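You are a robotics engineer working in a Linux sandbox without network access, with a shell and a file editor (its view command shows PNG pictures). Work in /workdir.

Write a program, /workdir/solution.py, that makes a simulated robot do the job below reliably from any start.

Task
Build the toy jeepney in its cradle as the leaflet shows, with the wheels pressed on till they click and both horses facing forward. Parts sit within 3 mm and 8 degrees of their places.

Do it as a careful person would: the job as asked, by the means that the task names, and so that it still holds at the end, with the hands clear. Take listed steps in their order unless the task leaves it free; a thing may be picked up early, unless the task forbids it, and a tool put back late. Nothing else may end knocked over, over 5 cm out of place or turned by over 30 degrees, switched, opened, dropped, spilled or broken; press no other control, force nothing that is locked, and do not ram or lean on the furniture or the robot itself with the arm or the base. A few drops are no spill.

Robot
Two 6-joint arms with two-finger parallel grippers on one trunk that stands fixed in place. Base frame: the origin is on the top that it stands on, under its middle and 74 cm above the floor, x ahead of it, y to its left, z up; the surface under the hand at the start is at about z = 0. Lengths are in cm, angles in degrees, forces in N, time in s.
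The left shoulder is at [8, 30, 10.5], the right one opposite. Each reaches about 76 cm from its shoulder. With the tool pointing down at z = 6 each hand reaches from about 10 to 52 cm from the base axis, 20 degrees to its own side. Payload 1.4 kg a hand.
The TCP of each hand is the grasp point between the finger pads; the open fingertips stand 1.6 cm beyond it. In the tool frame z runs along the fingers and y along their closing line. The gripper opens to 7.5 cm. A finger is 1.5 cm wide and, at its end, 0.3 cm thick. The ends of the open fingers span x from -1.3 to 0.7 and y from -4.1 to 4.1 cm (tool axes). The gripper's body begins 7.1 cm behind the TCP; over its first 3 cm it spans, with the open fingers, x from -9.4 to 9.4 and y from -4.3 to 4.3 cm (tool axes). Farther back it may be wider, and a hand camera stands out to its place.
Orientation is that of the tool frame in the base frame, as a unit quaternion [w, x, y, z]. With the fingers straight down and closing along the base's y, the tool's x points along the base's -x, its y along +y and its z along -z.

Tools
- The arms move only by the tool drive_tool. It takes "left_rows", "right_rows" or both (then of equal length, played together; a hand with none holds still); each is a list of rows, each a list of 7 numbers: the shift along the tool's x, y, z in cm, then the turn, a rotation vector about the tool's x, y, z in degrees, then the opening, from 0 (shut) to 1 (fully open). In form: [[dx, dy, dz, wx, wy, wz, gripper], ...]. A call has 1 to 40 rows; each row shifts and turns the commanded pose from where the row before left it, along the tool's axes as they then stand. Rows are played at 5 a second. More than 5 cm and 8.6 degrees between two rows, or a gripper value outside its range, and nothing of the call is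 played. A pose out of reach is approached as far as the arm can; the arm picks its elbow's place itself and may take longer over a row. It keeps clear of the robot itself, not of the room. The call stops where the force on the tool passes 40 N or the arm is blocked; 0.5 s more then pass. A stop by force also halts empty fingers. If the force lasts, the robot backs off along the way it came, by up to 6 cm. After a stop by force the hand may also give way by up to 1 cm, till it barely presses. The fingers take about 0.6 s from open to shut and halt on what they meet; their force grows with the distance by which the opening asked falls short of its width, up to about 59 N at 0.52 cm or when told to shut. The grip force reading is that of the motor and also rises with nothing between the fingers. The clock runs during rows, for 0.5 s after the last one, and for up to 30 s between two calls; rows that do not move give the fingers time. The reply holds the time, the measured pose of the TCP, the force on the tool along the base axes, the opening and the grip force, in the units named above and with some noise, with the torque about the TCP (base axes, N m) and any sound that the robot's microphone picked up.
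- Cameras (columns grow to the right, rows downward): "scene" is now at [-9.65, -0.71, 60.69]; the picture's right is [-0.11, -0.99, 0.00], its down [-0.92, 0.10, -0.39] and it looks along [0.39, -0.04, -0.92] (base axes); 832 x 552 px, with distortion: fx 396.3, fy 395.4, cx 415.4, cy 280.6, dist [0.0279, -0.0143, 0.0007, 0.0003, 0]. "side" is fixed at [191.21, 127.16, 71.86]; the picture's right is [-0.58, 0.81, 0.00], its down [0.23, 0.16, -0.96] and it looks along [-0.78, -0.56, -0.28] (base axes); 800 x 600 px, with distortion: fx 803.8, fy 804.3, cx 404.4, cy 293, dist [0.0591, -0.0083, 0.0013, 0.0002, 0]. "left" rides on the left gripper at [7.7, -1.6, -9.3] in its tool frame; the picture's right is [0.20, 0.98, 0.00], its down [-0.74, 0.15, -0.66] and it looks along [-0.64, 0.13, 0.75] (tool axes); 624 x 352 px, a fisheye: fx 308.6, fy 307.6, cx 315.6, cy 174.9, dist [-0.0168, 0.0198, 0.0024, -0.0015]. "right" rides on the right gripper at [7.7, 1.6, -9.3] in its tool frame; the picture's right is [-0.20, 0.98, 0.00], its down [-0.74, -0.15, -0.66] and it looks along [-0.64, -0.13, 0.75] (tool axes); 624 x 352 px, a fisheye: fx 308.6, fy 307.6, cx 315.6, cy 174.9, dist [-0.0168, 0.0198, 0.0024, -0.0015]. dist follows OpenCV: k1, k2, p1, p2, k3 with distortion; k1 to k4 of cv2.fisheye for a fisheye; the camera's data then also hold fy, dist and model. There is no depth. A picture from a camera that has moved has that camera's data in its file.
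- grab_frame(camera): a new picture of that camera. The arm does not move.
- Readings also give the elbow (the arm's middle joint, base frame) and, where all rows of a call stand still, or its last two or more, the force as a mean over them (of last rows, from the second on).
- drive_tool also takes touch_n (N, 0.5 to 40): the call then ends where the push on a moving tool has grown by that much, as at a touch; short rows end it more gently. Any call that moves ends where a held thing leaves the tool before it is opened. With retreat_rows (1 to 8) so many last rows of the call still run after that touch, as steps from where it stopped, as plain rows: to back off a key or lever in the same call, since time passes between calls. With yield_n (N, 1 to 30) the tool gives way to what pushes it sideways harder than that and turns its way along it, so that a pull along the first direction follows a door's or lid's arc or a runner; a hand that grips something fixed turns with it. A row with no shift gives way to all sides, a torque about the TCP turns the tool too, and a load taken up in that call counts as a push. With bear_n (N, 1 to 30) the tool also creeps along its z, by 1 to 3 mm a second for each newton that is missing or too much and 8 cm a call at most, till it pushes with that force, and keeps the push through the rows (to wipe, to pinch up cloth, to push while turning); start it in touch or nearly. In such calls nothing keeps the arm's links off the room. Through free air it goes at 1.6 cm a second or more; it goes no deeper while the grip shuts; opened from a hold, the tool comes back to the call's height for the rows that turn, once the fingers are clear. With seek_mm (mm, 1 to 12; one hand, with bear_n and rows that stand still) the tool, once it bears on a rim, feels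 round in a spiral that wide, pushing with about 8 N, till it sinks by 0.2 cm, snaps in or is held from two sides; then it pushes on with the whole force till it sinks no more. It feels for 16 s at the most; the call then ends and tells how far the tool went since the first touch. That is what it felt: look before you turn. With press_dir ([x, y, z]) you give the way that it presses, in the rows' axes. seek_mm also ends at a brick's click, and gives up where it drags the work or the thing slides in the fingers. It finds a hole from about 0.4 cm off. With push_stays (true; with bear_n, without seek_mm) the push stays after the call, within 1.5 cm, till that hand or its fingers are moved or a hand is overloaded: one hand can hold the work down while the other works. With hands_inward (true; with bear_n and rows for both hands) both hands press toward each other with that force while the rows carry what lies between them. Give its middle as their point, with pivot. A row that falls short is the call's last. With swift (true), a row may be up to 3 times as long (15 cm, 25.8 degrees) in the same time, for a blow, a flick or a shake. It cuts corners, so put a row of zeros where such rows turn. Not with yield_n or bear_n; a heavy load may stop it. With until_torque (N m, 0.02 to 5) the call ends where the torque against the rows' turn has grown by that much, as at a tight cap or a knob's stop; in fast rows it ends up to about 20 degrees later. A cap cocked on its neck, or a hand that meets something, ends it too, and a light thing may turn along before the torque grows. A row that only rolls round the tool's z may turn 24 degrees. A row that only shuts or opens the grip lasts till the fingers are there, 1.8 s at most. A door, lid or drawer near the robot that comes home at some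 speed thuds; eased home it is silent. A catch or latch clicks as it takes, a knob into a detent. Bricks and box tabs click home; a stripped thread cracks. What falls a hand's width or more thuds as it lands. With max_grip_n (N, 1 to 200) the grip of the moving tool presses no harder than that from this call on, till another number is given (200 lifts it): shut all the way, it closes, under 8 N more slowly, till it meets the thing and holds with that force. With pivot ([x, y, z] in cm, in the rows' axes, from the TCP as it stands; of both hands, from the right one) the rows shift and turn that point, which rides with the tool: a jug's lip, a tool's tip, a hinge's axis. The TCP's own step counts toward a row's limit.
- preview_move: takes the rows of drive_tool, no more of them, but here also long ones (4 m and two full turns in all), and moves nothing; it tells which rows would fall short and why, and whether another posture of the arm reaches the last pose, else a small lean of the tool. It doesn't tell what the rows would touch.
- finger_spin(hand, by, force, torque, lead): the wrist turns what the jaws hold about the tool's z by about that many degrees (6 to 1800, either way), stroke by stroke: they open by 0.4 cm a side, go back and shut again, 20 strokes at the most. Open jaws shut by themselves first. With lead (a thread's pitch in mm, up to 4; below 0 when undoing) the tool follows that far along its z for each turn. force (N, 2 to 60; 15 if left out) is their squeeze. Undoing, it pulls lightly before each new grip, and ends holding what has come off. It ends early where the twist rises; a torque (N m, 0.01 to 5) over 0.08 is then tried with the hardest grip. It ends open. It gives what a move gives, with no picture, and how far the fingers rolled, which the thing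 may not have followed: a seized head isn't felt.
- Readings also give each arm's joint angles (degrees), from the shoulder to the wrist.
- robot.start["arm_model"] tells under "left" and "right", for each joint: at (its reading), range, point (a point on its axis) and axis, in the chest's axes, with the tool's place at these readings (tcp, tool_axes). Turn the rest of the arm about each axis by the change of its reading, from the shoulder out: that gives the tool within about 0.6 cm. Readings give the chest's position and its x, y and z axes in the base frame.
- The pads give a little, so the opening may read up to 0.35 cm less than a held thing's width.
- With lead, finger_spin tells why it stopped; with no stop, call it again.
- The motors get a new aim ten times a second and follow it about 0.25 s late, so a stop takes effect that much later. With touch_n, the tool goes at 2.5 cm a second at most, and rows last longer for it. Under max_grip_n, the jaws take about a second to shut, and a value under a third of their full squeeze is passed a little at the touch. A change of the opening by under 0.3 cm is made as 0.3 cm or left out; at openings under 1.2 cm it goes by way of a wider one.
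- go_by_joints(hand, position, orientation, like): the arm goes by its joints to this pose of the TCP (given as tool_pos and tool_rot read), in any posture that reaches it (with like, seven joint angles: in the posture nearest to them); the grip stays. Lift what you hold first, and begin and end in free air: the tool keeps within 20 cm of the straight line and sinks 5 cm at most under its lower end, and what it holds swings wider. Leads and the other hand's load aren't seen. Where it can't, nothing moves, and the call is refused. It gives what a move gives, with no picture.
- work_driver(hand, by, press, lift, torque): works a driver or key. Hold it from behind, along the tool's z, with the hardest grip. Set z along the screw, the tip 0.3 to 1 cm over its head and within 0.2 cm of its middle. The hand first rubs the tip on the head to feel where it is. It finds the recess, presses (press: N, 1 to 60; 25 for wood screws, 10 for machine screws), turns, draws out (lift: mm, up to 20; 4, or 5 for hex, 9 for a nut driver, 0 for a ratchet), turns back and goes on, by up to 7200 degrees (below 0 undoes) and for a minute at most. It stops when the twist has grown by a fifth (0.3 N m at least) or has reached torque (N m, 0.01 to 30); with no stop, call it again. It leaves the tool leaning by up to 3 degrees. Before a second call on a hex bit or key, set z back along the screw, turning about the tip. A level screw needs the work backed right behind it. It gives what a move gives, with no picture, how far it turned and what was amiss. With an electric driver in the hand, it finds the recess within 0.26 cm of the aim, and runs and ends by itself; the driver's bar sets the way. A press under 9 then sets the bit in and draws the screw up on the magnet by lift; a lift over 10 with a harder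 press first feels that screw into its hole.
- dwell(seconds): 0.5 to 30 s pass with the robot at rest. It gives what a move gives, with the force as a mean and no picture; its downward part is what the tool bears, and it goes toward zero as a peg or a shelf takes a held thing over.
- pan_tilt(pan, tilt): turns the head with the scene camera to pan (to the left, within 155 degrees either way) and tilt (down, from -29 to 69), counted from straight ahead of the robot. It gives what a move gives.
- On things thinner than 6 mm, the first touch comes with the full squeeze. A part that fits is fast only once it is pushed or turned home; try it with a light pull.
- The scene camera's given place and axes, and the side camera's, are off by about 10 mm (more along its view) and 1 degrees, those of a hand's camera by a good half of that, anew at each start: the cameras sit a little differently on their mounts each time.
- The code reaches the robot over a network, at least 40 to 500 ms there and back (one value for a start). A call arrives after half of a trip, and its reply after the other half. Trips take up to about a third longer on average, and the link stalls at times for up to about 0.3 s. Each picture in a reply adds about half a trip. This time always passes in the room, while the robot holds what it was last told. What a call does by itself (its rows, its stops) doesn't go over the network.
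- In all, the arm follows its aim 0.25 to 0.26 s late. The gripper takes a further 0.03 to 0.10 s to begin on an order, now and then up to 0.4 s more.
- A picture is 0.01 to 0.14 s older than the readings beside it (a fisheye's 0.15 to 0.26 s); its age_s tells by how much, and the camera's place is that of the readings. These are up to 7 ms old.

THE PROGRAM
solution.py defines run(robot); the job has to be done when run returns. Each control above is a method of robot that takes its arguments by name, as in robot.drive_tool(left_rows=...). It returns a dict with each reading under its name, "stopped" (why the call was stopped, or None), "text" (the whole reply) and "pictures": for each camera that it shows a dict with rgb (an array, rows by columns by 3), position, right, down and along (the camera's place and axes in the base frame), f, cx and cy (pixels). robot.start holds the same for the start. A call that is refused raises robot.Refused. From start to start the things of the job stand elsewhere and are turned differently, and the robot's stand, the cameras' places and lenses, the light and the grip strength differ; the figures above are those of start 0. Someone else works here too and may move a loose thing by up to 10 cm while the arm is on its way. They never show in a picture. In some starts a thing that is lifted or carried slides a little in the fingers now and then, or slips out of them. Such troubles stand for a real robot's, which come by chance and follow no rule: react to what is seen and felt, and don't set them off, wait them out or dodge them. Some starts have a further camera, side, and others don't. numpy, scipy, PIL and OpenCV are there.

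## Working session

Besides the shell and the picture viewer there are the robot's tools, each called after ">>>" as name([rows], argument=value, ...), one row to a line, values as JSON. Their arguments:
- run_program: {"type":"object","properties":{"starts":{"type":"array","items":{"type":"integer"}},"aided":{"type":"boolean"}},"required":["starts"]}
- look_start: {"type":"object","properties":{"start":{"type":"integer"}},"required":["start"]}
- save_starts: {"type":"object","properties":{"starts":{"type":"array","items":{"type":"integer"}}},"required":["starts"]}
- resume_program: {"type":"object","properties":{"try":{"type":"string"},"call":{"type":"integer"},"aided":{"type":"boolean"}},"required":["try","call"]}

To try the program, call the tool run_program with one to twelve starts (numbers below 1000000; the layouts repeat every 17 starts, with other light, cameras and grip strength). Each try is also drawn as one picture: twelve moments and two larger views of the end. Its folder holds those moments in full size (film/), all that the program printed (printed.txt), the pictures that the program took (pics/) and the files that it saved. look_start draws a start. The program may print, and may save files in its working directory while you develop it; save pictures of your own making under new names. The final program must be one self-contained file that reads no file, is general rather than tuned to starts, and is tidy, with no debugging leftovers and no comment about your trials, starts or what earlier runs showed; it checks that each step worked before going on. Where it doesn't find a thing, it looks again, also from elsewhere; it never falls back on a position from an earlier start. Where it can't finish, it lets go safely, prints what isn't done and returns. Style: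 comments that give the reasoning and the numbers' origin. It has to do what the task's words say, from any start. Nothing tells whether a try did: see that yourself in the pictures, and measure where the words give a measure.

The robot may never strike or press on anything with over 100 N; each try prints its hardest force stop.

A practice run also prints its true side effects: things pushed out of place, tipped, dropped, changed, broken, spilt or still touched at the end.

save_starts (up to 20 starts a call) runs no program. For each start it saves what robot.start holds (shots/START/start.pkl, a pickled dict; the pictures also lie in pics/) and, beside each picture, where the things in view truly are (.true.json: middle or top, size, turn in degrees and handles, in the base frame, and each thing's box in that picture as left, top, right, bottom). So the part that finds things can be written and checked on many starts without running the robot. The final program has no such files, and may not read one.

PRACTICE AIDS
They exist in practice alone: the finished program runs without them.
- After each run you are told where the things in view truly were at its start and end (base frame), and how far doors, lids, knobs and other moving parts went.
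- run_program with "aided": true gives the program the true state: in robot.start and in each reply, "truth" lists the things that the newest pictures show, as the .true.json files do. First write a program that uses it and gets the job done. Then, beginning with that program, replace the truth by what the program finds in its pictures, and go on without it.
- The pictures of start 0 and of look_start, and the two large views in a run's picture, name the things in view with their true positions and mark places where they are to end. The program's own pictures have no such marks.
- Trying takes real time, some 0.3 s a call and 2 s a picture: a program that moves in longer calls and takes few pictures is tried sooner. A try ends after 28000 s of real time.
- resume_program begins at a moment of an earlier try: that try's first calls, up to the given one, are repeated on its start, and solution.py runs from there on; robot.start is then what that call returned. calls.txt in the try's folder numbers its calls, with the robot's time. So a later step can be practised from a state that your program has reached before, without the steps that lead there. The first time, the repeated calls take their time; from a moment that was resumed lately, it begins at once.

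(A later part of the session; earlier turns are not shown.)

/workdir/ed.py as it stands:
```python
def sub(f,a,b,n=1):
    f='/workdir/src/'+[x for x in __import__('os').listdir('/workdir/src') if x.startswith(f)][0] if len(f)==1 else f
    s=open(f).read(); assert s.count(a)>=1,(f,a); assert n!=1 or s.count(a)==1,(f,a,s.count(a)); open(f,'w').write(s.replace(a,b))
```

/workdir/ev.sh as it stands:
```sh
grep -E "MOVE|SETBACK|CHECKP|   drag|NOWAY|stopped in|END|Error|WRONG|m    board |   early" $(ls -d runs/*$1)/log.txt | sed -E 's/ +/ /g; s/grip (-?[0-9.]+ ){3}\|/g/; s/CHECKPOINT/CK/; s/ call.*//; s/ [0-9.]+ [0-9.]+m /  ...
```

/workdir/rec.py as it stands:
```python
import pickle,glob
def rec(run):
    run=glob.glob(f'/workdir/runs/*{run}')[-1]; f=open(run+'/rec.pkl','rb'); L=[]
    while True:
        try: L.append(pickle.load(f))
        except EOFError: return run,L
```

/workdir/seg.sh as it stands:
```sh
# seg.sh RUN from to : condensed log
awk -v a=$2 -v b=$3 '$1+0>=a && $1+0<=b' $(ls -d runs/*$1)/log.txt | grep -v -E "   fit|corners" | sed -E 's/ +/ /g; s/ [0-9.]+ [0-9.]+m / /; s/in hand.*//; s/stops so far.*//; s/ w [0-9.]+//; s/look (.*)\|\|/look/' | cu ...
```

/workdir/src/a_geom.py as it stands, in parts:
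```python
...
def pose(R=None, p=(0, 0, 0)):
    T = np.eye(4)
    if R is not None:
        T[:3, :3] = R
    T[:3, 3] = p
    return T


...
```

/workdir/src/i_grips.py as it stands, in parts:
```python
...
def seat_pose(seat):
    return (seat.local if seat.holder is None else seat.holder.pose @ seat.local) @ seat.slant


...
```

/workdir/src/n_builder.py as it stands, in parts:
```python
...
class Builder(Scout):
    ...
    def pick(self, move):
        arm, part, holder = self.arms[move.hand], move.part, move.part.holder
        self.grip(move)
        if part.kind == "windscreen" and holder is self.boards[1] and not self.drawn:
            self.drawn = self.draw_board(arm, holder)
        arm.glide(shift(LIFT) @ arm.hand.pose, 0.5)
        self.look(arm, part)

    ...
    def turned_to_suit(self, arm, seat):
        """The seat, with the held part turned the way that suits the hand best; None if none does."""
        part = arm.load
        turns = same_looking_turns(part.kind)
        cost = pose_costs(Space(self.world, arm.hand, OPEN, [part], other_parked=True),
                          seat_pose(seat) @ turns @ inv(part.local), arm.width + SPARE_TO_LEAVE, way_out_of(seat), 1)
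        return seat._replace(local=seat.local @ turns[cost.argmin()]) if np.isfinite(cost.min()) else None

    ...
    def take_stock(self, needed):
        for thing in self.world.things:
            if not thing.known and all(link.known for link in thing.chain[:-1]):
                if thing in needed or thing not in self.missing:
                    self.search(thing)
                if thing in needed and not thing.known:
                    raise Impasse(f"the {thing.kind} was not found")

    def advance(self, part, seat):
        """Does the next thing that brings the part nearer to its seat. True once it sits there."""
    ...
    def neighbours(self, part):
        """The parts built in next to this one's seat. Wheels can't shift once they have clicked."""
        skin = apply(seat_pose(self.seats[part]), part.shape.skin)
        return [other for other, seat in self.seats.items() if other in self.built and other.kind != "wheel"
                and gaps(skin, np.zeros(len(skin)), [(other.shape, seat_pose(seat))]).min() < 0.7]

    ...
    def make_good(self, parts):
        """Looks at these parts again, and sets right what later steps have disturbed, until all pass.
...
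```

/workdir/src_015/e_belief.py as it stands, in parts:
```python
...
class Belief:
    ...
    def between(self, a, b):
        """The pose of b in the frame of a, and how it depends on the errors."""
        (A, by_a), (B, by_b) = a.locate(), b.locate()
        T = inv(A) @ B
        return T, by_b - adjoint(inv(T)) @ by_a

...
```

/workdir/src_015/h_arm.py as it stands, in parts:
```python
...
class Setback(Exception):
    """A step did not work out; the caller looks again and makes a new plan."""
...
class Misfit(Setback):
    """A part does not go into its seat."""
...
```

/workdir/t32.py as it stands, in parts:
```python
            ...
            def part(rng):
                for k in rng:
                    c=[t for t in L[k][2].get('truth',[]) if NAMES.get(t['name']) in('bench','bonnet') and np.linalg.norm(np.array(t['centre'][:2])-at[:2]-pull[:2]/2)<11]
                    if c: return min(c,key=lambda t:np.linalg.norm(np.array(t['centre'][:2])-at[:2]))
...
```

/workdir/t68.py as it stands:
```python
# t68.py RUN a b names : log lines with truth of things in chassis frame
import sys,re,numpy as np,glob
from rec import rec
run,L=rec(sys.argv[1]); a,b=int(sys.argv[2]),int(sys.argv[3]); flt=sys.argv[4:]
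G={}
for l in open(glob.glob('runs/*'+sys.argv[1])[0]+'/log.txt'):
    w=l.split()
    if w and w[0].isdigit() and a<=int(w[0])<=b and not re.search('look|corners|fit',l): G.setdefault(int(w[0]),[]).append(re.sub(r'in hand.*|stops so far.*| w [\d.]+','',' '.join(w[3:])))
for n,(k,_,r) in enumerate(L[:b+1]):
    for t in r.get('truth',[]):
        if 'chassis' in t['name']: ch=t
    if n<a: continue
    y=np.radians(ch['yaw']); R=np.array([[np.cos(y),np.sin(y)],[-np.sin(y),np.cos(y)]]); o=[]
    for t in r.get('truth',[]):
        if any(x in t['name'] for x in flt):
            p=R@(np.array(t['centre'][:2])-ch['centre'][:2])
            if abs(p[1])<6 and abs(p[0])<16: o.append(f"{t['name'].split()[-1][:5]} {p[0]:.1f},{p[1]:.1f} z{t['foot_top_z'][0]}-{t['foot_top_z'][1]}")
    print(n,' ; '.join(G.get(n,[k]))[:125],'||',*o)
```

```bash
cd /workdir; cat > /tmp/e2.py <<'EOF'
from ed import sub
sub('h', '''def between_poses(''', '''class Defeat(Exception):
    """A step has been tried often enough; the work ends."""


def between_poses(''')
sub('n', '''        self.failed.append(move)        # until it has worked
''', '''        self.failed.append(move)        # until it has worked
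        roof_again = part is self.roof and part.holder is seat.holder is self.chassis
''')
sub('n', '''        self.nudged = not self.nudged and part is self.roof and part.holder is seat.holder is self.chassis and \\
''', '''        self.nudged = roof_again and not self.nudged and \\
''')
sub('n', '''                self.pick(move)
            seat = self.turned_to_suit(arm, seat)
''', '''                self.pick(move)
            if roof_again:
                self.failed.pop()
                raise Misfit("the roof does not lie right on the walls")
            seat = self.turned_to_suit(arm, seat)
''')
sub('n', '''        held = next((arm.load for arm in self.arms.values() if arm.load), None)
        if held is None:
            self.take_stock(part.chain + seat.holder.chain)
        places = [seat_pose(seat)[:3, 3], part.pose[:3, 3]]
''', '''        held, places = self.left.load or self.right.load, [seat_pose(seat)[:3, 3], part.pose[:3, 3]]
''')
sub('n', '''        """Gives up after many tries, or when no plan is found thrice, with a fresh look in between."""
        reason, impasses = "it took too many moves", 0
        if part is self.roof and part.holder is not self.chassis:
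            self.make_good(self.neighbours(part))       # while they can still be got at
        for _ in range(18):
            try:
                if self.advance(part, self.seats[part]):
                    self.built.add(part)
                    return
''', '''        """Gives up after many tries, or when no plan is found thrice, with a fresh look in between.
        The parts next to the seat are checked after a misfit, and whenever the roof is to cover them."""
        seat, reason, impasses, in_doubt = self.seats[part], "it took too many moves", 0, part is self.roof
        for _ in range(20):
            try:
                if not (self.left.load or self.right.load):
                    self.take_stock(part.chain + seat.holder.chain)
                if in_doubt and part.holder is not self.chassis:
                    self.make_good(self.neighbours(part))
                    in_doubt = False
                elif self.advance(part, seat):
                    self.built.add(part)
                    return
''')
sub('n', '''                if isinstance(setback, Misfit):
                    self.make_good(self.neighbours(part))
        raise Setback(reason)
''', '''                in_doubt |= isinstance(setback, Misfit) or (part is self.roof and part.holder is self.chassis)
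        raise Defeat(reason)
''')
sub('n', '''        raise Setback("the parts keep getting disturbed")''', '''        raise Defeat("the parts keep getting disturbed")''')
sub('n', '''    except Setback as setback:
        left = ", ".join(part.kind for part in parts if part not in builder.built)
        print(f"Stopped, as {setback}. Not''', '''    except Defeat as defeat:
        left = ", ".join(part.kind for part in parts if part not in builder.built)
        print(f"Stopped, as {defeat}. Not''')
EOF
python /tmp/e2.py; grep -n "Setback" devrun.py fake.py replay.py | head -20; for r in 101 87 88; do echo "== $r"; bash ev.sh 015_start$r | cut -c1-2600; done
```

```text
devrun.py:77:                if not isinstance(e,Setback) or any(a.load for a in B.arms.values()): break
== 101
[0] 35 wheel L 0.6 >chassis;[1] 56 wheel L 4.6 >chassis;[2] 95 wheel L 0.5 >chassis;[3] 117 wheel L 1.1 >chassis;[4] 136 bench L 6.2 sk -16 0 3 >chassis; 144 ! the bench sits in the fingers otherwise than planned; 144 bench L 6.3 sk -179 -0 16 >table; 154 bench L 2.6 >chassis; 164 ! the bench sits in the fingers otherwise than planned; 164 bench L 6.3 sk -179 -0 16 >table; 174 bench L 3.2 >chassis;[5] 198 drag 5.55 79.28 28.27 2.60 -6.40 6.32 0.00 -0.70 -2.17 2.60 -1.25 1.70 -0.84; 204 ! the bench is not where it was; 243 ! the bench was not found; 285 ! the bench was not found; 299 drag 4.02 76.92 28.75 2.86 -6.45 6.28 0.00 -3.30 -2.06 2.85 -1.35 1.84 -0.75; 305 ! the bench is not where it was; 316 drag 3.85 79.78 26.39 2.53 -6.45 6.28 0.00 -0.59 -4.58 2.53 -1.56 1.62 -0.94; 329 bench L 13.8 sk 15 0 13 >table; 335 ! the bench is not where it was; 344 drag 7.49 78.88 34.64 3.06 -8.86 1.60 0.00 4.15 -0.88 3.07 -1.66 1.46 -0.85; 364 bench L 9.8 >chassis;[6] 391 windscreen L 2.4 >chassis; 400 board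 3.01 1.29 -25.00 10.00 1.30 0.00 10.00 1.49 25.00 10.00;[7] 419 bonnet L 8.2 >chassis;[8] 442 early sign 1.81 5.42; 442 sign L 7.8 sk 3 -0 4 >table; 462 early horse 0.00 0.00; 462 early horse 1.29 2.70; 462 horse L 10.3 >table;NOWAY L [-99.8 -47.34 142.68 47.52 -4.45 -98.88] [ -93.21 15.51 83.73 43.87 -1. -104.63] c; 562 panel L 0.5 >chassis;[9] 584 panel L 0.5 >chassis;[10] 619 roof R 5.5 >table; 636 roof L 0.5 >chassis;[11] 666 sign L 1.6 >roof; 668 ! the sign is not where it was; 714 ! the sign was not found; 762 ! the sign was not found; 810 ! the sign was not found;END real 7442.818004846573 cpu 680.205533615;
== 87
[0] 21 sign L 5.0 >table; 41 wheel L 0.5 >chassis;[1] 60 bench L 5.7 >table; 79 wheel L 7.3 >left board; 99 wheel L 1.2 >chassis;[2] 119 wheel L 0.5 >chassis;[3] 139 wheel L 1.2 >chassis;[4] 159 bench L 1.5 >chassis;[5] 181 drag 4.15 78.59 23.35 3.00 -5.72 -4.04 0.00 5.99 0.98 3.00 2.05 0.48 0.28; 187 ! the bench is not where it was; 192 drag 3.94 76.41 18.65 3.40 -7.51 -2.76 0.00 0.89 -0.00 3.41 2.29 0.22 0.38; 206 bench L 15.8 sk 13 1 0 >table; 212 ! the bench is not where it was; 215 bench L 16.1 sk 18 1 -6 >table; 221 ! the bench is not where it was; 228 bench L 17.0 sk 34 -0 29 >table; 250 bench L 1.8 >chassis;[6] 270 windscreen L 2.2 >chassis; 278 board 1.87 ;[7] 292 drag 8.01 77.84 37.34 4.85 -8.90 1.33 0.00 -2.80 -1.88 4.84 -0.86 -2.29 1.32; 303 bonnet L 9.5 sk -3 0 4 >table; 321 bonnet L 0.5 >chassis;[8] 340 early sign 0.00 0.00; 340 early horse 0.00 0.00; 340 early horse 1.85 1.85; 340 panel L 0.5 >chassis;[9] 358 panel L 0.5 >chassis;[10] 385 roof L 0.5 >chassis;[11] 413 sign L 1.8 >roof;[12] 436 horse L 0.4 >bonnet;[13] 456 horse L 5.6 sk 7 0 -4 >bonnet;[14] 499 WRONG panel; 534 ! the panel was not found; 568 ! the panel was not found; 602 !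 the panel was not found;END real 5563.284710884094 cpu 492.013660855;
== 88
[0] 21 wheel L 0.6 >chassis;[1] 47 windscreen L 10.9 >table; 58 board 5.30 0.81 -25.00 -10.00 1.13 -50.00 -10.00 2.59 0.00 0.00; 70 wheel L 3.4 >chassis; 75 ! the arm was stopped; 75 wheel L 9.7 >left board; 97 wheel L 5.4 >chassis;[2] 118 wheel L 0.7 >chassis;[3] 138 wheel L 1.2 >chassis;[4] 157 drag 7.31 79.28 28.77 3.00 -8.65 2.50 0.00 -0.09 -0.63 3.00 -0.91 -2.40 1.63; 168 drag 5.71 75.22 24.40 1.72 -6.40 6.33 0.00 -7.47 -1.15 1.72 -1.00 -2.50 1.39; 174 ! the bench is not where it was; 179 drag 4.16 71.70 25.40 3.00 -4.55 7.77 0.00 -5.03 1.22 3.06 -1.00 -2.48 1.41; 185 ! the bench is not where it was; 188 bench L 14.1 sk -15 -0 -13 >table; 197 ! out of reach; 197 bench L 8.2 sk -163 0 76 >table; 205 bench L 1.7 >chassis;[5] 227 drag 7.02 76.71 48.70 2.89 -7.90 -4.30 0.00 2.00 -0.72 2.89 1.94 -0.82 -0.83; 238 bench L 10.1 >table; 262 bench L 1.7 >chassis;[6] 287 windscreen L 0.4 >chassis;[7] 308 bonnet L 0.5 >chassis;[8] 328 early sign 0.07 0.07; 328 early horse 0.00 0.00; 328 early horse 2.97 inf; 328 horse L 11.5 >table; 428 panel L 0.5 >chassis;[9] 448 panel L 2.5 sk -8 0 3 >chassis; 475 ! the panel does not sit right; 475 panel L 1.0 >chassis;[10] 504 roof R 5.7 >table; 525 roof L 0.8 >chassis; 552 ! the roof does not sit right; 552 roof L 1.8 >chassis;[11] 566 sign L 1.2 >roof;[12] 591 horse L 0.9 >bonnet;[13] 650 ! the horse was not found; 689 ! the horse was not found; 727 ! the horse was not found;END real 6852.424803972244 cpu 552.039728284;
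```

```bash
cd /workdir; bash seg.sh 015_start101 196 345 170 | grep -v -E "^[0-9]+ (play|left|right) " | head -70; python t68.py 015_start101 196 345 bench 2>&1 | tail -30
```

```text
 196 look true 5.7 -1.9 5.9 yaw 180 err -0.02 -0.04 -0.01
 196 LEFT bench 0.00 -0.01 0.05 | -0.5 -0.9 -0.5
 197 l rows 12 lag -0.25 0.05 0.16 | 0.2 -0.2 -0.3 F 4 -1 1 
 198 look true 5.7 -1.9 5.9 yaw 180 err -0.07 -0.04 -0.01
 198 LEFT bench 0.04 -0.00 0.05 | 0.0 -0.0 -0.6
 198 drag 5.55 79.28 28.27 2.60 -6.40 6.32 0.00 -0.70 -2.17 2.60 -1.25 1.70 -0.84
 199 l rows 13 lag 0.34 0.57 0.25 | -0.8 0.4 -0.5 F -11 -0 -0 
 200 look true 14.2 38.8 1.1 yaw 48 err 0.24 -0.08 -0.08
 201 l rows 3 lag 0.15 0.32 0.29 | -0.2 0.0 -0.3 F -2 -0 2 
 202 look true 14.2 38.8 1.1 yaw 48 err 0.24 -0.08 -0.08
 203 l rows 4 lag -0.08 0.58 0.32 | -0.9 0.0 -0.2 F -12 0 0 
 204 look true 14.2 38.8 1.1 yaw 48 err 0.24 -0.08 -0.08
 204 SETBACK the bench is not where it was
 205 l rows 4 lag -0.09 0.18 0.14 | -0.1 -0.1 0.1 F -3 1 1 
 206 l rows 5 lag -0.23 0.02 0.09 | 0.1 -0.2 -0.1 F 6 -0 0 
 207 look hand 0.62/0.2/903, left board 0.46/2.2/343 
 208 l rows 18 lag -0.07 0.10 0.09 | 0.0 0.1 0.4 F 7 0 1 
 209 look hand 0.83/0.4/901, left board! 0.21/3.6/138, bonnet 0.54/1.3/317 
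 210 l rows 18 lag -0.08 -0.23 0.02 | 0.6 0.1 -0.1 F 6 0 0 
 211 look true 14.2 38.8 1.1 yaw 48 err 0.35 0.05 -0.05
 212 l rows 4 lag -0.03 -0.15 0.13 | -0.4 0.1 -0.1 F 4 -0 0 
 213 look hand 0.71/0.5/839, chassis 0.42/1.2/384, wheel 0.51/0.8/137, left board 0.59/1.7/494 
 214 l rows 27 lag 0.11 -0.09 0.19 | 0.5 -0.1 0.3 F -0 -0 -0 
 215 look hand 0.73/0.4/891, chassis 0.52/0.7/279, left board 0.53/1.1/511 
 216 l rows 33 lag -0.18 0.15 0.33 | -0.1 0.0 -0.2 F -0 0 2 
 217 look true 14.2 38.8 1.1 yaw 48 err 0.29 -0.02 -0.07
 218 l rows 10 lag 0.08 -0.04 0.23 | -0.6 0.1 0.1 F -11 2 -3 
 219 look hand 0.72/0.4/878, chassis 0.63/1.4/840, bench 0.51/0.8/490, wheel 0.68/1.0/186, left board 0.46/1.4/452, sign 0.92/1.3/60 
 220 l rows 36 lag 0.11 0.20 0.14 | -0.2 0.1 0.5 F 4 -2 0 
 221 look hand 0.65/0.5/855, chassis 0.57/2.2/1034, wheel 0.58/1.0/257, bench 0.56/1.0/195, wheel 1.04/0.5/52, wheel! 0.05/0.3/48, left board 0.77/0.8/243, sign 0.88/1.0/
 222 l rows 35 lag -0.10 0.25 0.39 | -0.6 -0.2 -0.3 F -7 3 -2 
 223 look hand 0.71/0.3/834, chassis 0.61/1.3/614, bench 0.45/1.2/247, wheel 0.69/0.5/138, sign 0.75/1.0/94 
 224 l rows 12 lag 0.07 -0.11 -0.14 | -0.1 -0.1 0.4 F 1 0 0 
 225 look hand 0.85/0.4/896, left board! 0.34/1.4/250, bonnet 0.47/1.6/289 
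 226 l rows 13 lag -0.23 0.07 0.38 | -0.8 -0.4 -0.1 F -7 4 -3 
 227 look hand 0.78/0.4/876, chassis 0.37/0.5/516 
 228 l rows 7 lag 0.00 0.21 0.12 | -0.0 0.2 0.4 F 5 -3 2 
 229 look hand 0.76/0.3/877, chassis 0.46/1.7/1552, bench 0.55/1.0/523, wheel 0.56/1.4/318, wheel 0.59/0.9/275, wheel 0.44/0.2/76, sign 0.65/0.9/61 
 230 l rows 26 lag 0.17 -0.16 0.15 | 0.2 0.1 0.3 F -0 0 2 
 231 look hand 0.75/0.7/885, chassis 0.53/2.3/649, bench! 0.27/1.6/412, wheel 0.47/1.4/337, wheel 1.04/1.7/61, sign 0.81/1.3/75 
 232 l rows 25 lag -0.12 -0.14 0.03 | -0.0 0.2 -0.1 F -2 -4 -5 
 233 r rows 28 lag -0.19 -0.02 0.33 | 0.0 -0.3 -0.2 F -0 0 2 
 234 look hand 0.68/1.4/915, chassis! 0.29/2.0/603, right board 0.37/1.5/505 
 235 r rows 30 lag 0.15 0.15 0.20 | -0.1 0.5 0.2 F 0 2 -4 
 236 l rows 25 lag 0.24 -0.08 0.63 | 0.5 -0.0 0.3 F -3 1 0 
 237 look hand 0.66/0.5/904, chassis 0.56/1.0/464, bench 0.58/0.6/354, wheel 0.60/0.5/259, wheel 1.08/1.9/96, sign 0.80/0.8/66 
 238 l rows 27 lag 0.02 -0.21 0.07 | 0.1 -0.1 -0.2 F -1 1 -1 
 239 look hand 0.73/0.4/854, chassis 0.36/0.9/201 
 240 l rows 12 lag -0.07 -0.01 -0.01 | -0.2 0.4 0.3 F 5 -1 1 
 241 look hand 0.70/0.5/875, chassis 0.49/0.8/947, bench 0.71/1.5/349, wheel 0.54/0.8/205, wheel 1.04/0.8/157, wheel! 0.28/0.9/71, right board 0.53/1.5/54 
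 242 l rows 13 lag -0.05 -0.07 0.35 | -0.1 0.2 -0.1 F 4 -3 1 
 243 look hand 0.74/0.4/882, chassis 0.53/0.8/224, bench! 0.33/0.4/87 
 243 SETBACK the bench was not found
 244 l rows 11 lag 0.13 -0.02 0.10 | -0.4 -0.1 0.4 F -8 0 -3 
 245 look hand 0.78/0.5/890, chassis 0.51/1.3/735, bench! 0.34/1.0/104, wheel 0.41/1.6/85 
 246 l rows 17 lag -0.14 0.10 0.16 | -0.2 0.4 0.3 F -5 1 -1 
 247 look left board 0.49/0.8/372, hand 0.75/0.4/864, chassis 0.69/1.2/301, bench 0.71/0.5/218, wheel 0.68/0.5/102, left board 0.66/1.6/760, sign 0.79/0.5/150 
 248 l rows 18 lag -0.03 0.02 0.33 | 0.3 -0.2 0.1 F -2 0 1 
 249 look left board 0.49/1.1/362, hand 0.72/0.2/889, left board 0.65/1.9/543 
 250 l rows 18 lag -0.13 0.06 0.19 | 0.0 0.1 0.4 F -8 -1 -2 
 251 look hand 0.83/0.3/896, left board 0.88/2.2/158, bonnet 0.54/2.5/334 
 252 l rows 18 lag 0.11 -0.25 0.13 | 0.3 0.1 -0.2 F 7 0 -1 
 253 look true 14.2 38.8 1.1 yaw 48 err 0.33 0.10 -0.05
 254 l rows 4 lag 0.01 0.04 -0.01 | -0.4 0.1 -0.0 F 1 -0 -2 
 255 look hand 0.72/0.5/827, chassis 0.41/1.4/356, wheel 0.49/0.4/149, left board 0.58/1.5/494 
 256 l rows 27 lag 0.06 0.13 0.31 | 0.5 -0.0 0.4 F -8 -1 -3 
 257 look hand 0.74/0.4/880, chassis 0.49/1.2/284, left board 0.55/1.3/533 
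 258 l rows 32 lag -0.05 0.12 0.39 | 0.1 -0.0 -0.3 F 3 -0 2 
 259 look true 14.2 38.8 1.1 yaw 48 err 0.31 -0.05 -0.06
 260 l rows 10 lag 0.14 0.05 0.31 | -0.7 0.0 0.2 F -2 -1 1 
316 drag 3.85 79.78 26.39 2.53 -6.45 6.28 0.00 -0.59 -4.58 2.53 -1.56 1.62 -0.94 || bench 5.7,-1.9 z4.8-7.0
317 l rows 21 lag 0.01 -0.14 0.48 | -0.1 -0.1 -0.1 F -10 -0 -0 || bench 5.7,-1.9 z4.8-7.0
318 grab_frame || bench 5.7,-1.9 z4.8-7.0
319 l rows 3 lag -0.02 -0.07 0.31 | 0.3 -0.2 -0.0 F -10 -1 2 || bench 5.7,-1.9 z4.8-7.0
320 grab_frame || bench 5.7,-1.9 z4.8-7.0
321 l rows 4 lag -0.08 0.19 0.40 | -0.5 -0.1 -0.1 F -8 1 0 || bench 5.7,-1.9 z4.8-7.0
322 grab_frame || bench 5.7,-1.9 z4.8-7.0
323 l rows 2 lag -0.06 0.23 0.35 | -0.9 -0.1 -0.1 F -10 0 2 || bench 5.7,-1.9 z4.8-7.0
324 l rows 26 lag -0.19 -0.50 0.03 | -0.3 -0.3 0.3 F -0 -0 -2 || bench 5.7,-1.9 z4.8-7.0
325 l rows 3 lag 0.02 -0.37 0.01 | 0.1 -0.2 0.1 F 0 1 -3 || bench 5.7,-1.9 z4.8-7.0
326 l rows 6 lag 0.07 -0.05 0.32 | -0.4 -0.2 -0.1 F 4 1 1 || bench 5.7,-1.9 z4.8-7.0
327 grab_frame || bench 5.7,-1.9 z4.8-7.0
328 l rows 35 lag 0.03 0.45 -0.06 | -0.3 0.2 0.5 F 2 0 -1 || bench 5.7,-1.9 z4.8-7.0
329 MOVE bench left cost 13.8 grip -4.95 0.00 2.15 | 0.0 130.0 0.0 skew 15 0 13 to table || bench 5.7,-1.9 z4.8-7.0
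330 l rows 12 lag -0.30 0.09 0.26 | -0.0 -0.1 -0.1 F -8 -2 -2 || bench 5.7,-1.9 z4.8-7.0
331 grab_frame || bench 5.7,-1.9 z4.8-7.0
332 l rows 4 lag -0.25 0.20 0.17 | -0.3 0.2 0.1 F 7 1 -0 || bench 5.7,-1.9 z4.8-7.0
333 grab_frame || bench 5.7,-1.9 z4.8-7.0
334 l rows 4 lag 0.07 0.15 0.22 | -0.2 0.7 -0.1 F -9 -1 -0 || bench 5.7,-1.9 z4.8-7.0
335 SETBACK the bench is not where it was || bench 5.7,-1.9 z4.8-7.0
336 l rows 4 lag -0.01 -0.04 0.17 | 0.2 0.5 -0.1 F -7 -2 -2 || bench 5.7,-1.9 z4.8-7.0
337 l rows 18 lag -0.05 -0.15 -0.06 | -0.2 -0.4 -0.3 F 6 1 1 || bench 5.7,-1.9 z4.8-7.0
338 grab_frame || bench 5.7,-1.9 z4.8-7.0
339 l rows 17 lag -0.17 0.08 -0.02 | -0.5 0.1 0.5 F 3 0 1 || bench 5.7,-1.9 z4.8-7.0
340 grab_frame || bench 5.7,-1.9 z4.8-7.0
341 l rows 19 lag 0.03 -0.26 0.24 | 0.1 -0.3 -0.2 F -9 -1 -2 || bench 5.7,-1.9 z4.8-7.0
342 grab_frame || bench 5.7,-1.9 z4.8-7.0
343 l rows 37 lag 0.10 0.48 -0.07 | -0.2 0.3 0.5 F 7 0 1 || bench 5.7,-1.9 z4.8-7.0
344 drag 7.49 78.88 34.64 3.06 -8.86 1.60 0.00 4.15 -0.88 3.07 -1.66 1.46 -0.85 || bench 5.7,-1.9 z4.8-7.0
345 l rows 31 lag -0.04 -0.24 0.39 | 0.2 -0.0 0.2 F -1 -0 2 || bench 5.7,-1.9 z4.8-7.0
```

```bash
cd /workdir; cat devrun.py; cat dumps.py; cat replay.py
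```

```text
"""Development harness: logging, overlays, checkpoints."""
import load,pickle,time,os,traceback
from load import *
class Rec:
    def __init__(s,robot): s.r=robot; s.start=robot.start; s.Refused=robot.Refused; s.n=0; s.t0=time.time(); s.limit=1e18; s.truth={}; s.clock=0; s.f=open('rec.pkl','wb'); s.note(robot.start); pickle.dump(('start',None,robot.start),s.f)
    def note(s,r):
        s.clock=r.get('clock',s.clock)
        if 'truth' in r: s.truth=r['truth']
    def __getattr__(s,k):
        if k.startswith('__'): raise AttributeError(k)
        def call(**a):
            if time.time()>s.limit or os.path.exists('/workdir/STOP'): raise TimeUp
            r=getattr(s.r,k)(**a); s.n+=1; s.note(r); pickle.dump((k,a,r),s.f); s.f.flush(); return r
        return call
LOG=None; R=None
def log(*a): print(*a,file=LOG,flush=True)
def f(v,n=2): return ' '.join(f'{x:.{n}f}' for x in np.ravel(v))
def fT(T): d=untwist(T); return f(d[:3])+' | '+f(d[3:]/DEG,1)
TRK=[]; AT={}
def vs_truth(B,things):
    """believed minus true middle, in the chassis frame"""
    ch=[t for t in R.truth if 'chassis' in t['name']]
    if ch: R.ch=ch[0]
    if not things or 'ch' not in R.__dict__: return ''
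    C=flat(*R.ch['centre'][:2],R.ch['yaw']*DEG); th=things[0]; c=[t for t in R.truth if NAMES.get(t['name'])==th.kind]
    if not c or not th.known: return ''
    p=apply(inv(B.chassis.pose)@th.pose,th.shape.centre)-(B.chassis.shape.centre[0],0,0); t=min(c,key=lambda t:np.linalg.norm(apply(inv(C),t['centre'])-p))
    return '|| true '+f(apply(inv(C),t['centre']),1)+f" yaw {t['yaw']-R.ch['yaw']:.0f} err "+f(p-apply(inv(C),t['centre']))+('' if R.ch['centre'][2]==3.8 else f" CHASSIS z {R.ch['centre'][2]}")
def hook(what,*a):
    t=f'{R.n:4d} {R.clock:6.1f} {(time.time()-R.t0)/60:5.1f}m'
    if what=='play':
        arm,rows,o=a; r=arm.reply; n=arm.name; extra=[l for l in r['text'].split('\n') if not l.startswith(('left','right','clock','chest','head','truth'))]
        log(t,n[0],f'rows {len(rows)}',{k:v for k,v in o.items() if k!='press_dir'} or '','lag',fT(inv(arm.reading)@arm.command),'F',f(r[n+'_ft_force'],0),'w',arm.width,r['stopped'] or '',' '.join(extra)[:300])
    elif what=='track':
        W,shot,th,m,found=a
        if m.length: TRK.append(f"{getattr(th,'kind','hand')}{'' if found else '!'} {m.score:.2f}/{m.surprise:.1f}/{m.length:.0f}")
    elif what=='look':
        B,shot,things,found=a; log(t,'  look',', '.join(TRK),vs_truth(B,things)); TRK.clear()
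        pickle.dump((shot.view.image.clip(0,255).astype(np.uint8),shot.hand.lens,[(sh.solids,T) for sh,T in B.world.scene(shot.hand)]),open(f'o{R.n:04d}.pkl','wb'))
    elif what=='fit':
        W,shot,th,m,place=a; log(t,'  fit',th.kind,f(m.lying[:2,3],0),f'{yaw_of(m.lying)/DEG:.0f} {m.score:.2f}/{m.evidence:.1f}')
    elif what=='move':
        B,m=a; TRK.clear(); log(t,'MOVE',m.part.kind,m.hand.name,f'cost {m.cost:.1f}','grip',fT(m.grip),'skew',f(rotvec(m.skew[:3,:3])/DEG,0),'to',getattr(m.seat and m.seat.holder,'kind','table'))
    elif what=='gripped':
        B,arm,m=a; log(t,'  gripped',arm.width,'of',m.width,'off',fT(inv(m.part.pose@m.grip@m.skew)@arm.hand.pose))
    elif what in('seated','hover','peck'):
        B,arm,seat=a; log(t,'  '+what,fT(inv(seat_pose(seat))@arm.load.pose),*(['aim',f(B.aside@seat_pose(seat)[:3,:3])] if what=='peck' else []),'in hand',fT(arm.load.local))
    elif what=='step':
        B,k=a; save(B,k)
        if k in AT: AT[k](B)
    elif what=='left':
        B,part,seat=a; log(t,'  LEFT',part.kind,fT(inv(seat_pose(seat))@part.pose))
    else: log(t,'  ',what,*[x if isinstance(x,(str,int)) else f(x) for x in a if isinstance(x,(str,int,float,np.ndarray))])
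def begin(robot):
    global LOG,R
    LOG=open('log.txt','w'); R=Rec(robot); TR['hook']=hook; return R
def save(B,name):
    for a in B.arms.values(): a.robot=None; a.reply={k:v for k,v in a.reply.items() if k not in('pictures','truth')}
    pickle.dump((B,R.n),open(f'ck_{name}.pkl','wb')); log('CHECKPOINT',name,'call',R.n)
    for a in B.arms.values(): a.robot=R
def restore(path):
    B,R.n=pickle.load(open(path,'rb'))
    for a in B.arms.values(): a.robot=R
    return B
class TimeUp(BaseException): pass
def main(robot,order=None,minutes=1e9):
    R=begin(robot); R.limit=time.time()+60*minutes
    try:
        if order is None: load.run(R)
        else: B=Builder(R); B.survey(); steps=B.steps()
        for k in order or ():
            if callable(k): k(B); continue
            part,seat=steps[k]; save(B,k)
            try: B.mount(part)
            except Exception as e:
                log(traceback.format_exc()); print(k,part.kind,repr(e))
                if not isinstance(e,Setback) or any(a.load for a in B.arms.values()): break
    except TimeUp: print('time up')
    except Exception: log(traceback.format_exc()); print(traceback.format_exc())
    log('END real',time.time()-R.t0,'cpu',time.process_time())
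_route=Space.route
def _dbg(S,a,b,*x):
    r=_route(S,a,b,*x)
    if r is None:
        log('NOWAY',S.hand.name,a/DEG,b/DEG,'clear',S.clearance(np.array([a,b])),'room',S.hand.links.room(np.array([a,b]))/DEG,'\n exits',S.clearance(np.array(S.exits(a))),S.clearance(np.array(S.exits(b))),S.hand.pose_at(a)[:3,3],S.hand.pose_at(b)[:3,3])
        c,rad=arm_balls(S.hand,np.array([a,b]),S.width,S.load)
        for sh,T in S.bodies:
            g=[gaps(x,rad,[(sh,T)]) for x in c]
            if min(map(min,g))<1: log('   near',[k for k,v in SHAPES.items() if v is sh],[f'{x.min():.2f} ball {x.argmin()}/{len(x)}' for x in g])
    return r
Space.route=_dbg
from load import *
def dump(name):
    B,shot,things,truth=pickle.load(open(f'/tmp/rp/015_start{name}.pkl','rb'))
    for t in B.world.things: t.shape=SHAPES[t.kind]
    shot.view.classes={0:colour_classes(shot.view.image)}
    return B,shot,things,truth
"""SRC=src_015 python replay.py RUN n1 n2.. : replays from the checkpoint before, dumps (B, shot, things) just before the study of call n to /tmp/rp/RUN_n.pkl"""
from devrun import *
import devrun,re
run=glob.glob(f'/workdir/runs/*{sys.argv[1]}')[-1]; ns=sorted(map(int,sys.argv[2:])); os.makedirs('/tmp/rp',exist_ok=True)
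cks=[(int(c),k) for k,c in re.findall(r'CHECKPOINT (\d+) call (\d+)',open(run+'/log.txt').read())]
n0,k0=max(c for c in cks if c[0]<ns[0])
class Done(BaseException): pass
class P:
    class Refused(Exception): pass
    def __init__(s):
        s.f=open(run+'/rec.pkl','rb'); s.start=pickle.load(s.f)[2]; s.t0=time.time(); s.truth={}; s.clock=0
        for _ in range(n0): pickle.load(s.f)
    def __getattr__(s,k):
        if k.startswith('__') or k=='ch': raise AttributeError(k)
        def call(**a):
            if s.n>=ns[-1]: raise Done
            kk,aa,r=pickle.load(s.f); s.n+=1
            if kk!=k or set(a)!=set(aa): print('DIVERGED at',s.n); raise Done
            s.truth=r.get('truth',s.truth); return r
        return call
devrun.R=R=P(); devrun.LOG=open('/tmp/rp/log.txt','w'); os.chdir('/tmp/rp'); TR['hook']=lambda w,*a:None if w=='step' else hook(w,*a)
B=restore(f'{run}/ck_{k0}.pkl'); _study=Scout.study
def study(s,shot,*things):
    if R.n in ns:
        for a in s.arms.values(): a.robot=None
        pickle.dump((s,shot,things,R.truth),open(f'/tmp/rp/{sys.argv[1]}_{R.n}.pkl','wb'))
        for a in s.arms.values(): a.robot=R
    return _study(s,shot,*things)
Scout.study=study; parts=list(B.seats)
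try:
    for part in parts[int(k0):]:
        if part is parts[8]:
            for small in parts[-3:]: B.fetch_early(small)
        B.mount(part)
    B.make_good(sorted(parts[6:], key=lambda part: part is not B.roof))
except Done: pass
```

```bash
cd /workdir; export OMP_NUM_THREADS=1 OPENBLAS_NUM_THREADS=1; SRC=src_015 python ov.py 015_start101 202 204 207 209 211 217 cols=3; cat ov.py | head -30
```

```text
# overlays of looks: ov.py run n1 n2 ... [x=scale] [c=x,y,w,h] [raw] [cols=3]
from load import *
a=sys.argv[2:]; o=dict(x.split('=') for x in a if '=' in x); run=glob.glob(f'/workdir/runs/*{sys.argv[1]}')[-1]; ims=[]; ns=[x for x in a if x.isdigit()]
sc=float(o.get('x',1)); crop=eval(o['c']) if 'c' in o else None
for n in ns:
    im,lens,scene=pickle.load(open(f'{run}/o{int(n):04d}.pkl','rb')); lens.image=im
    ims.append(draw(None,Shot(None,None,None,lens),sc,crop,float(o.get('g',.75)),[] if 'raw' in a else [(Shape(s),T) for s,T in scene]))
mont(ims,int(o.get('cols',3)),ns)
```

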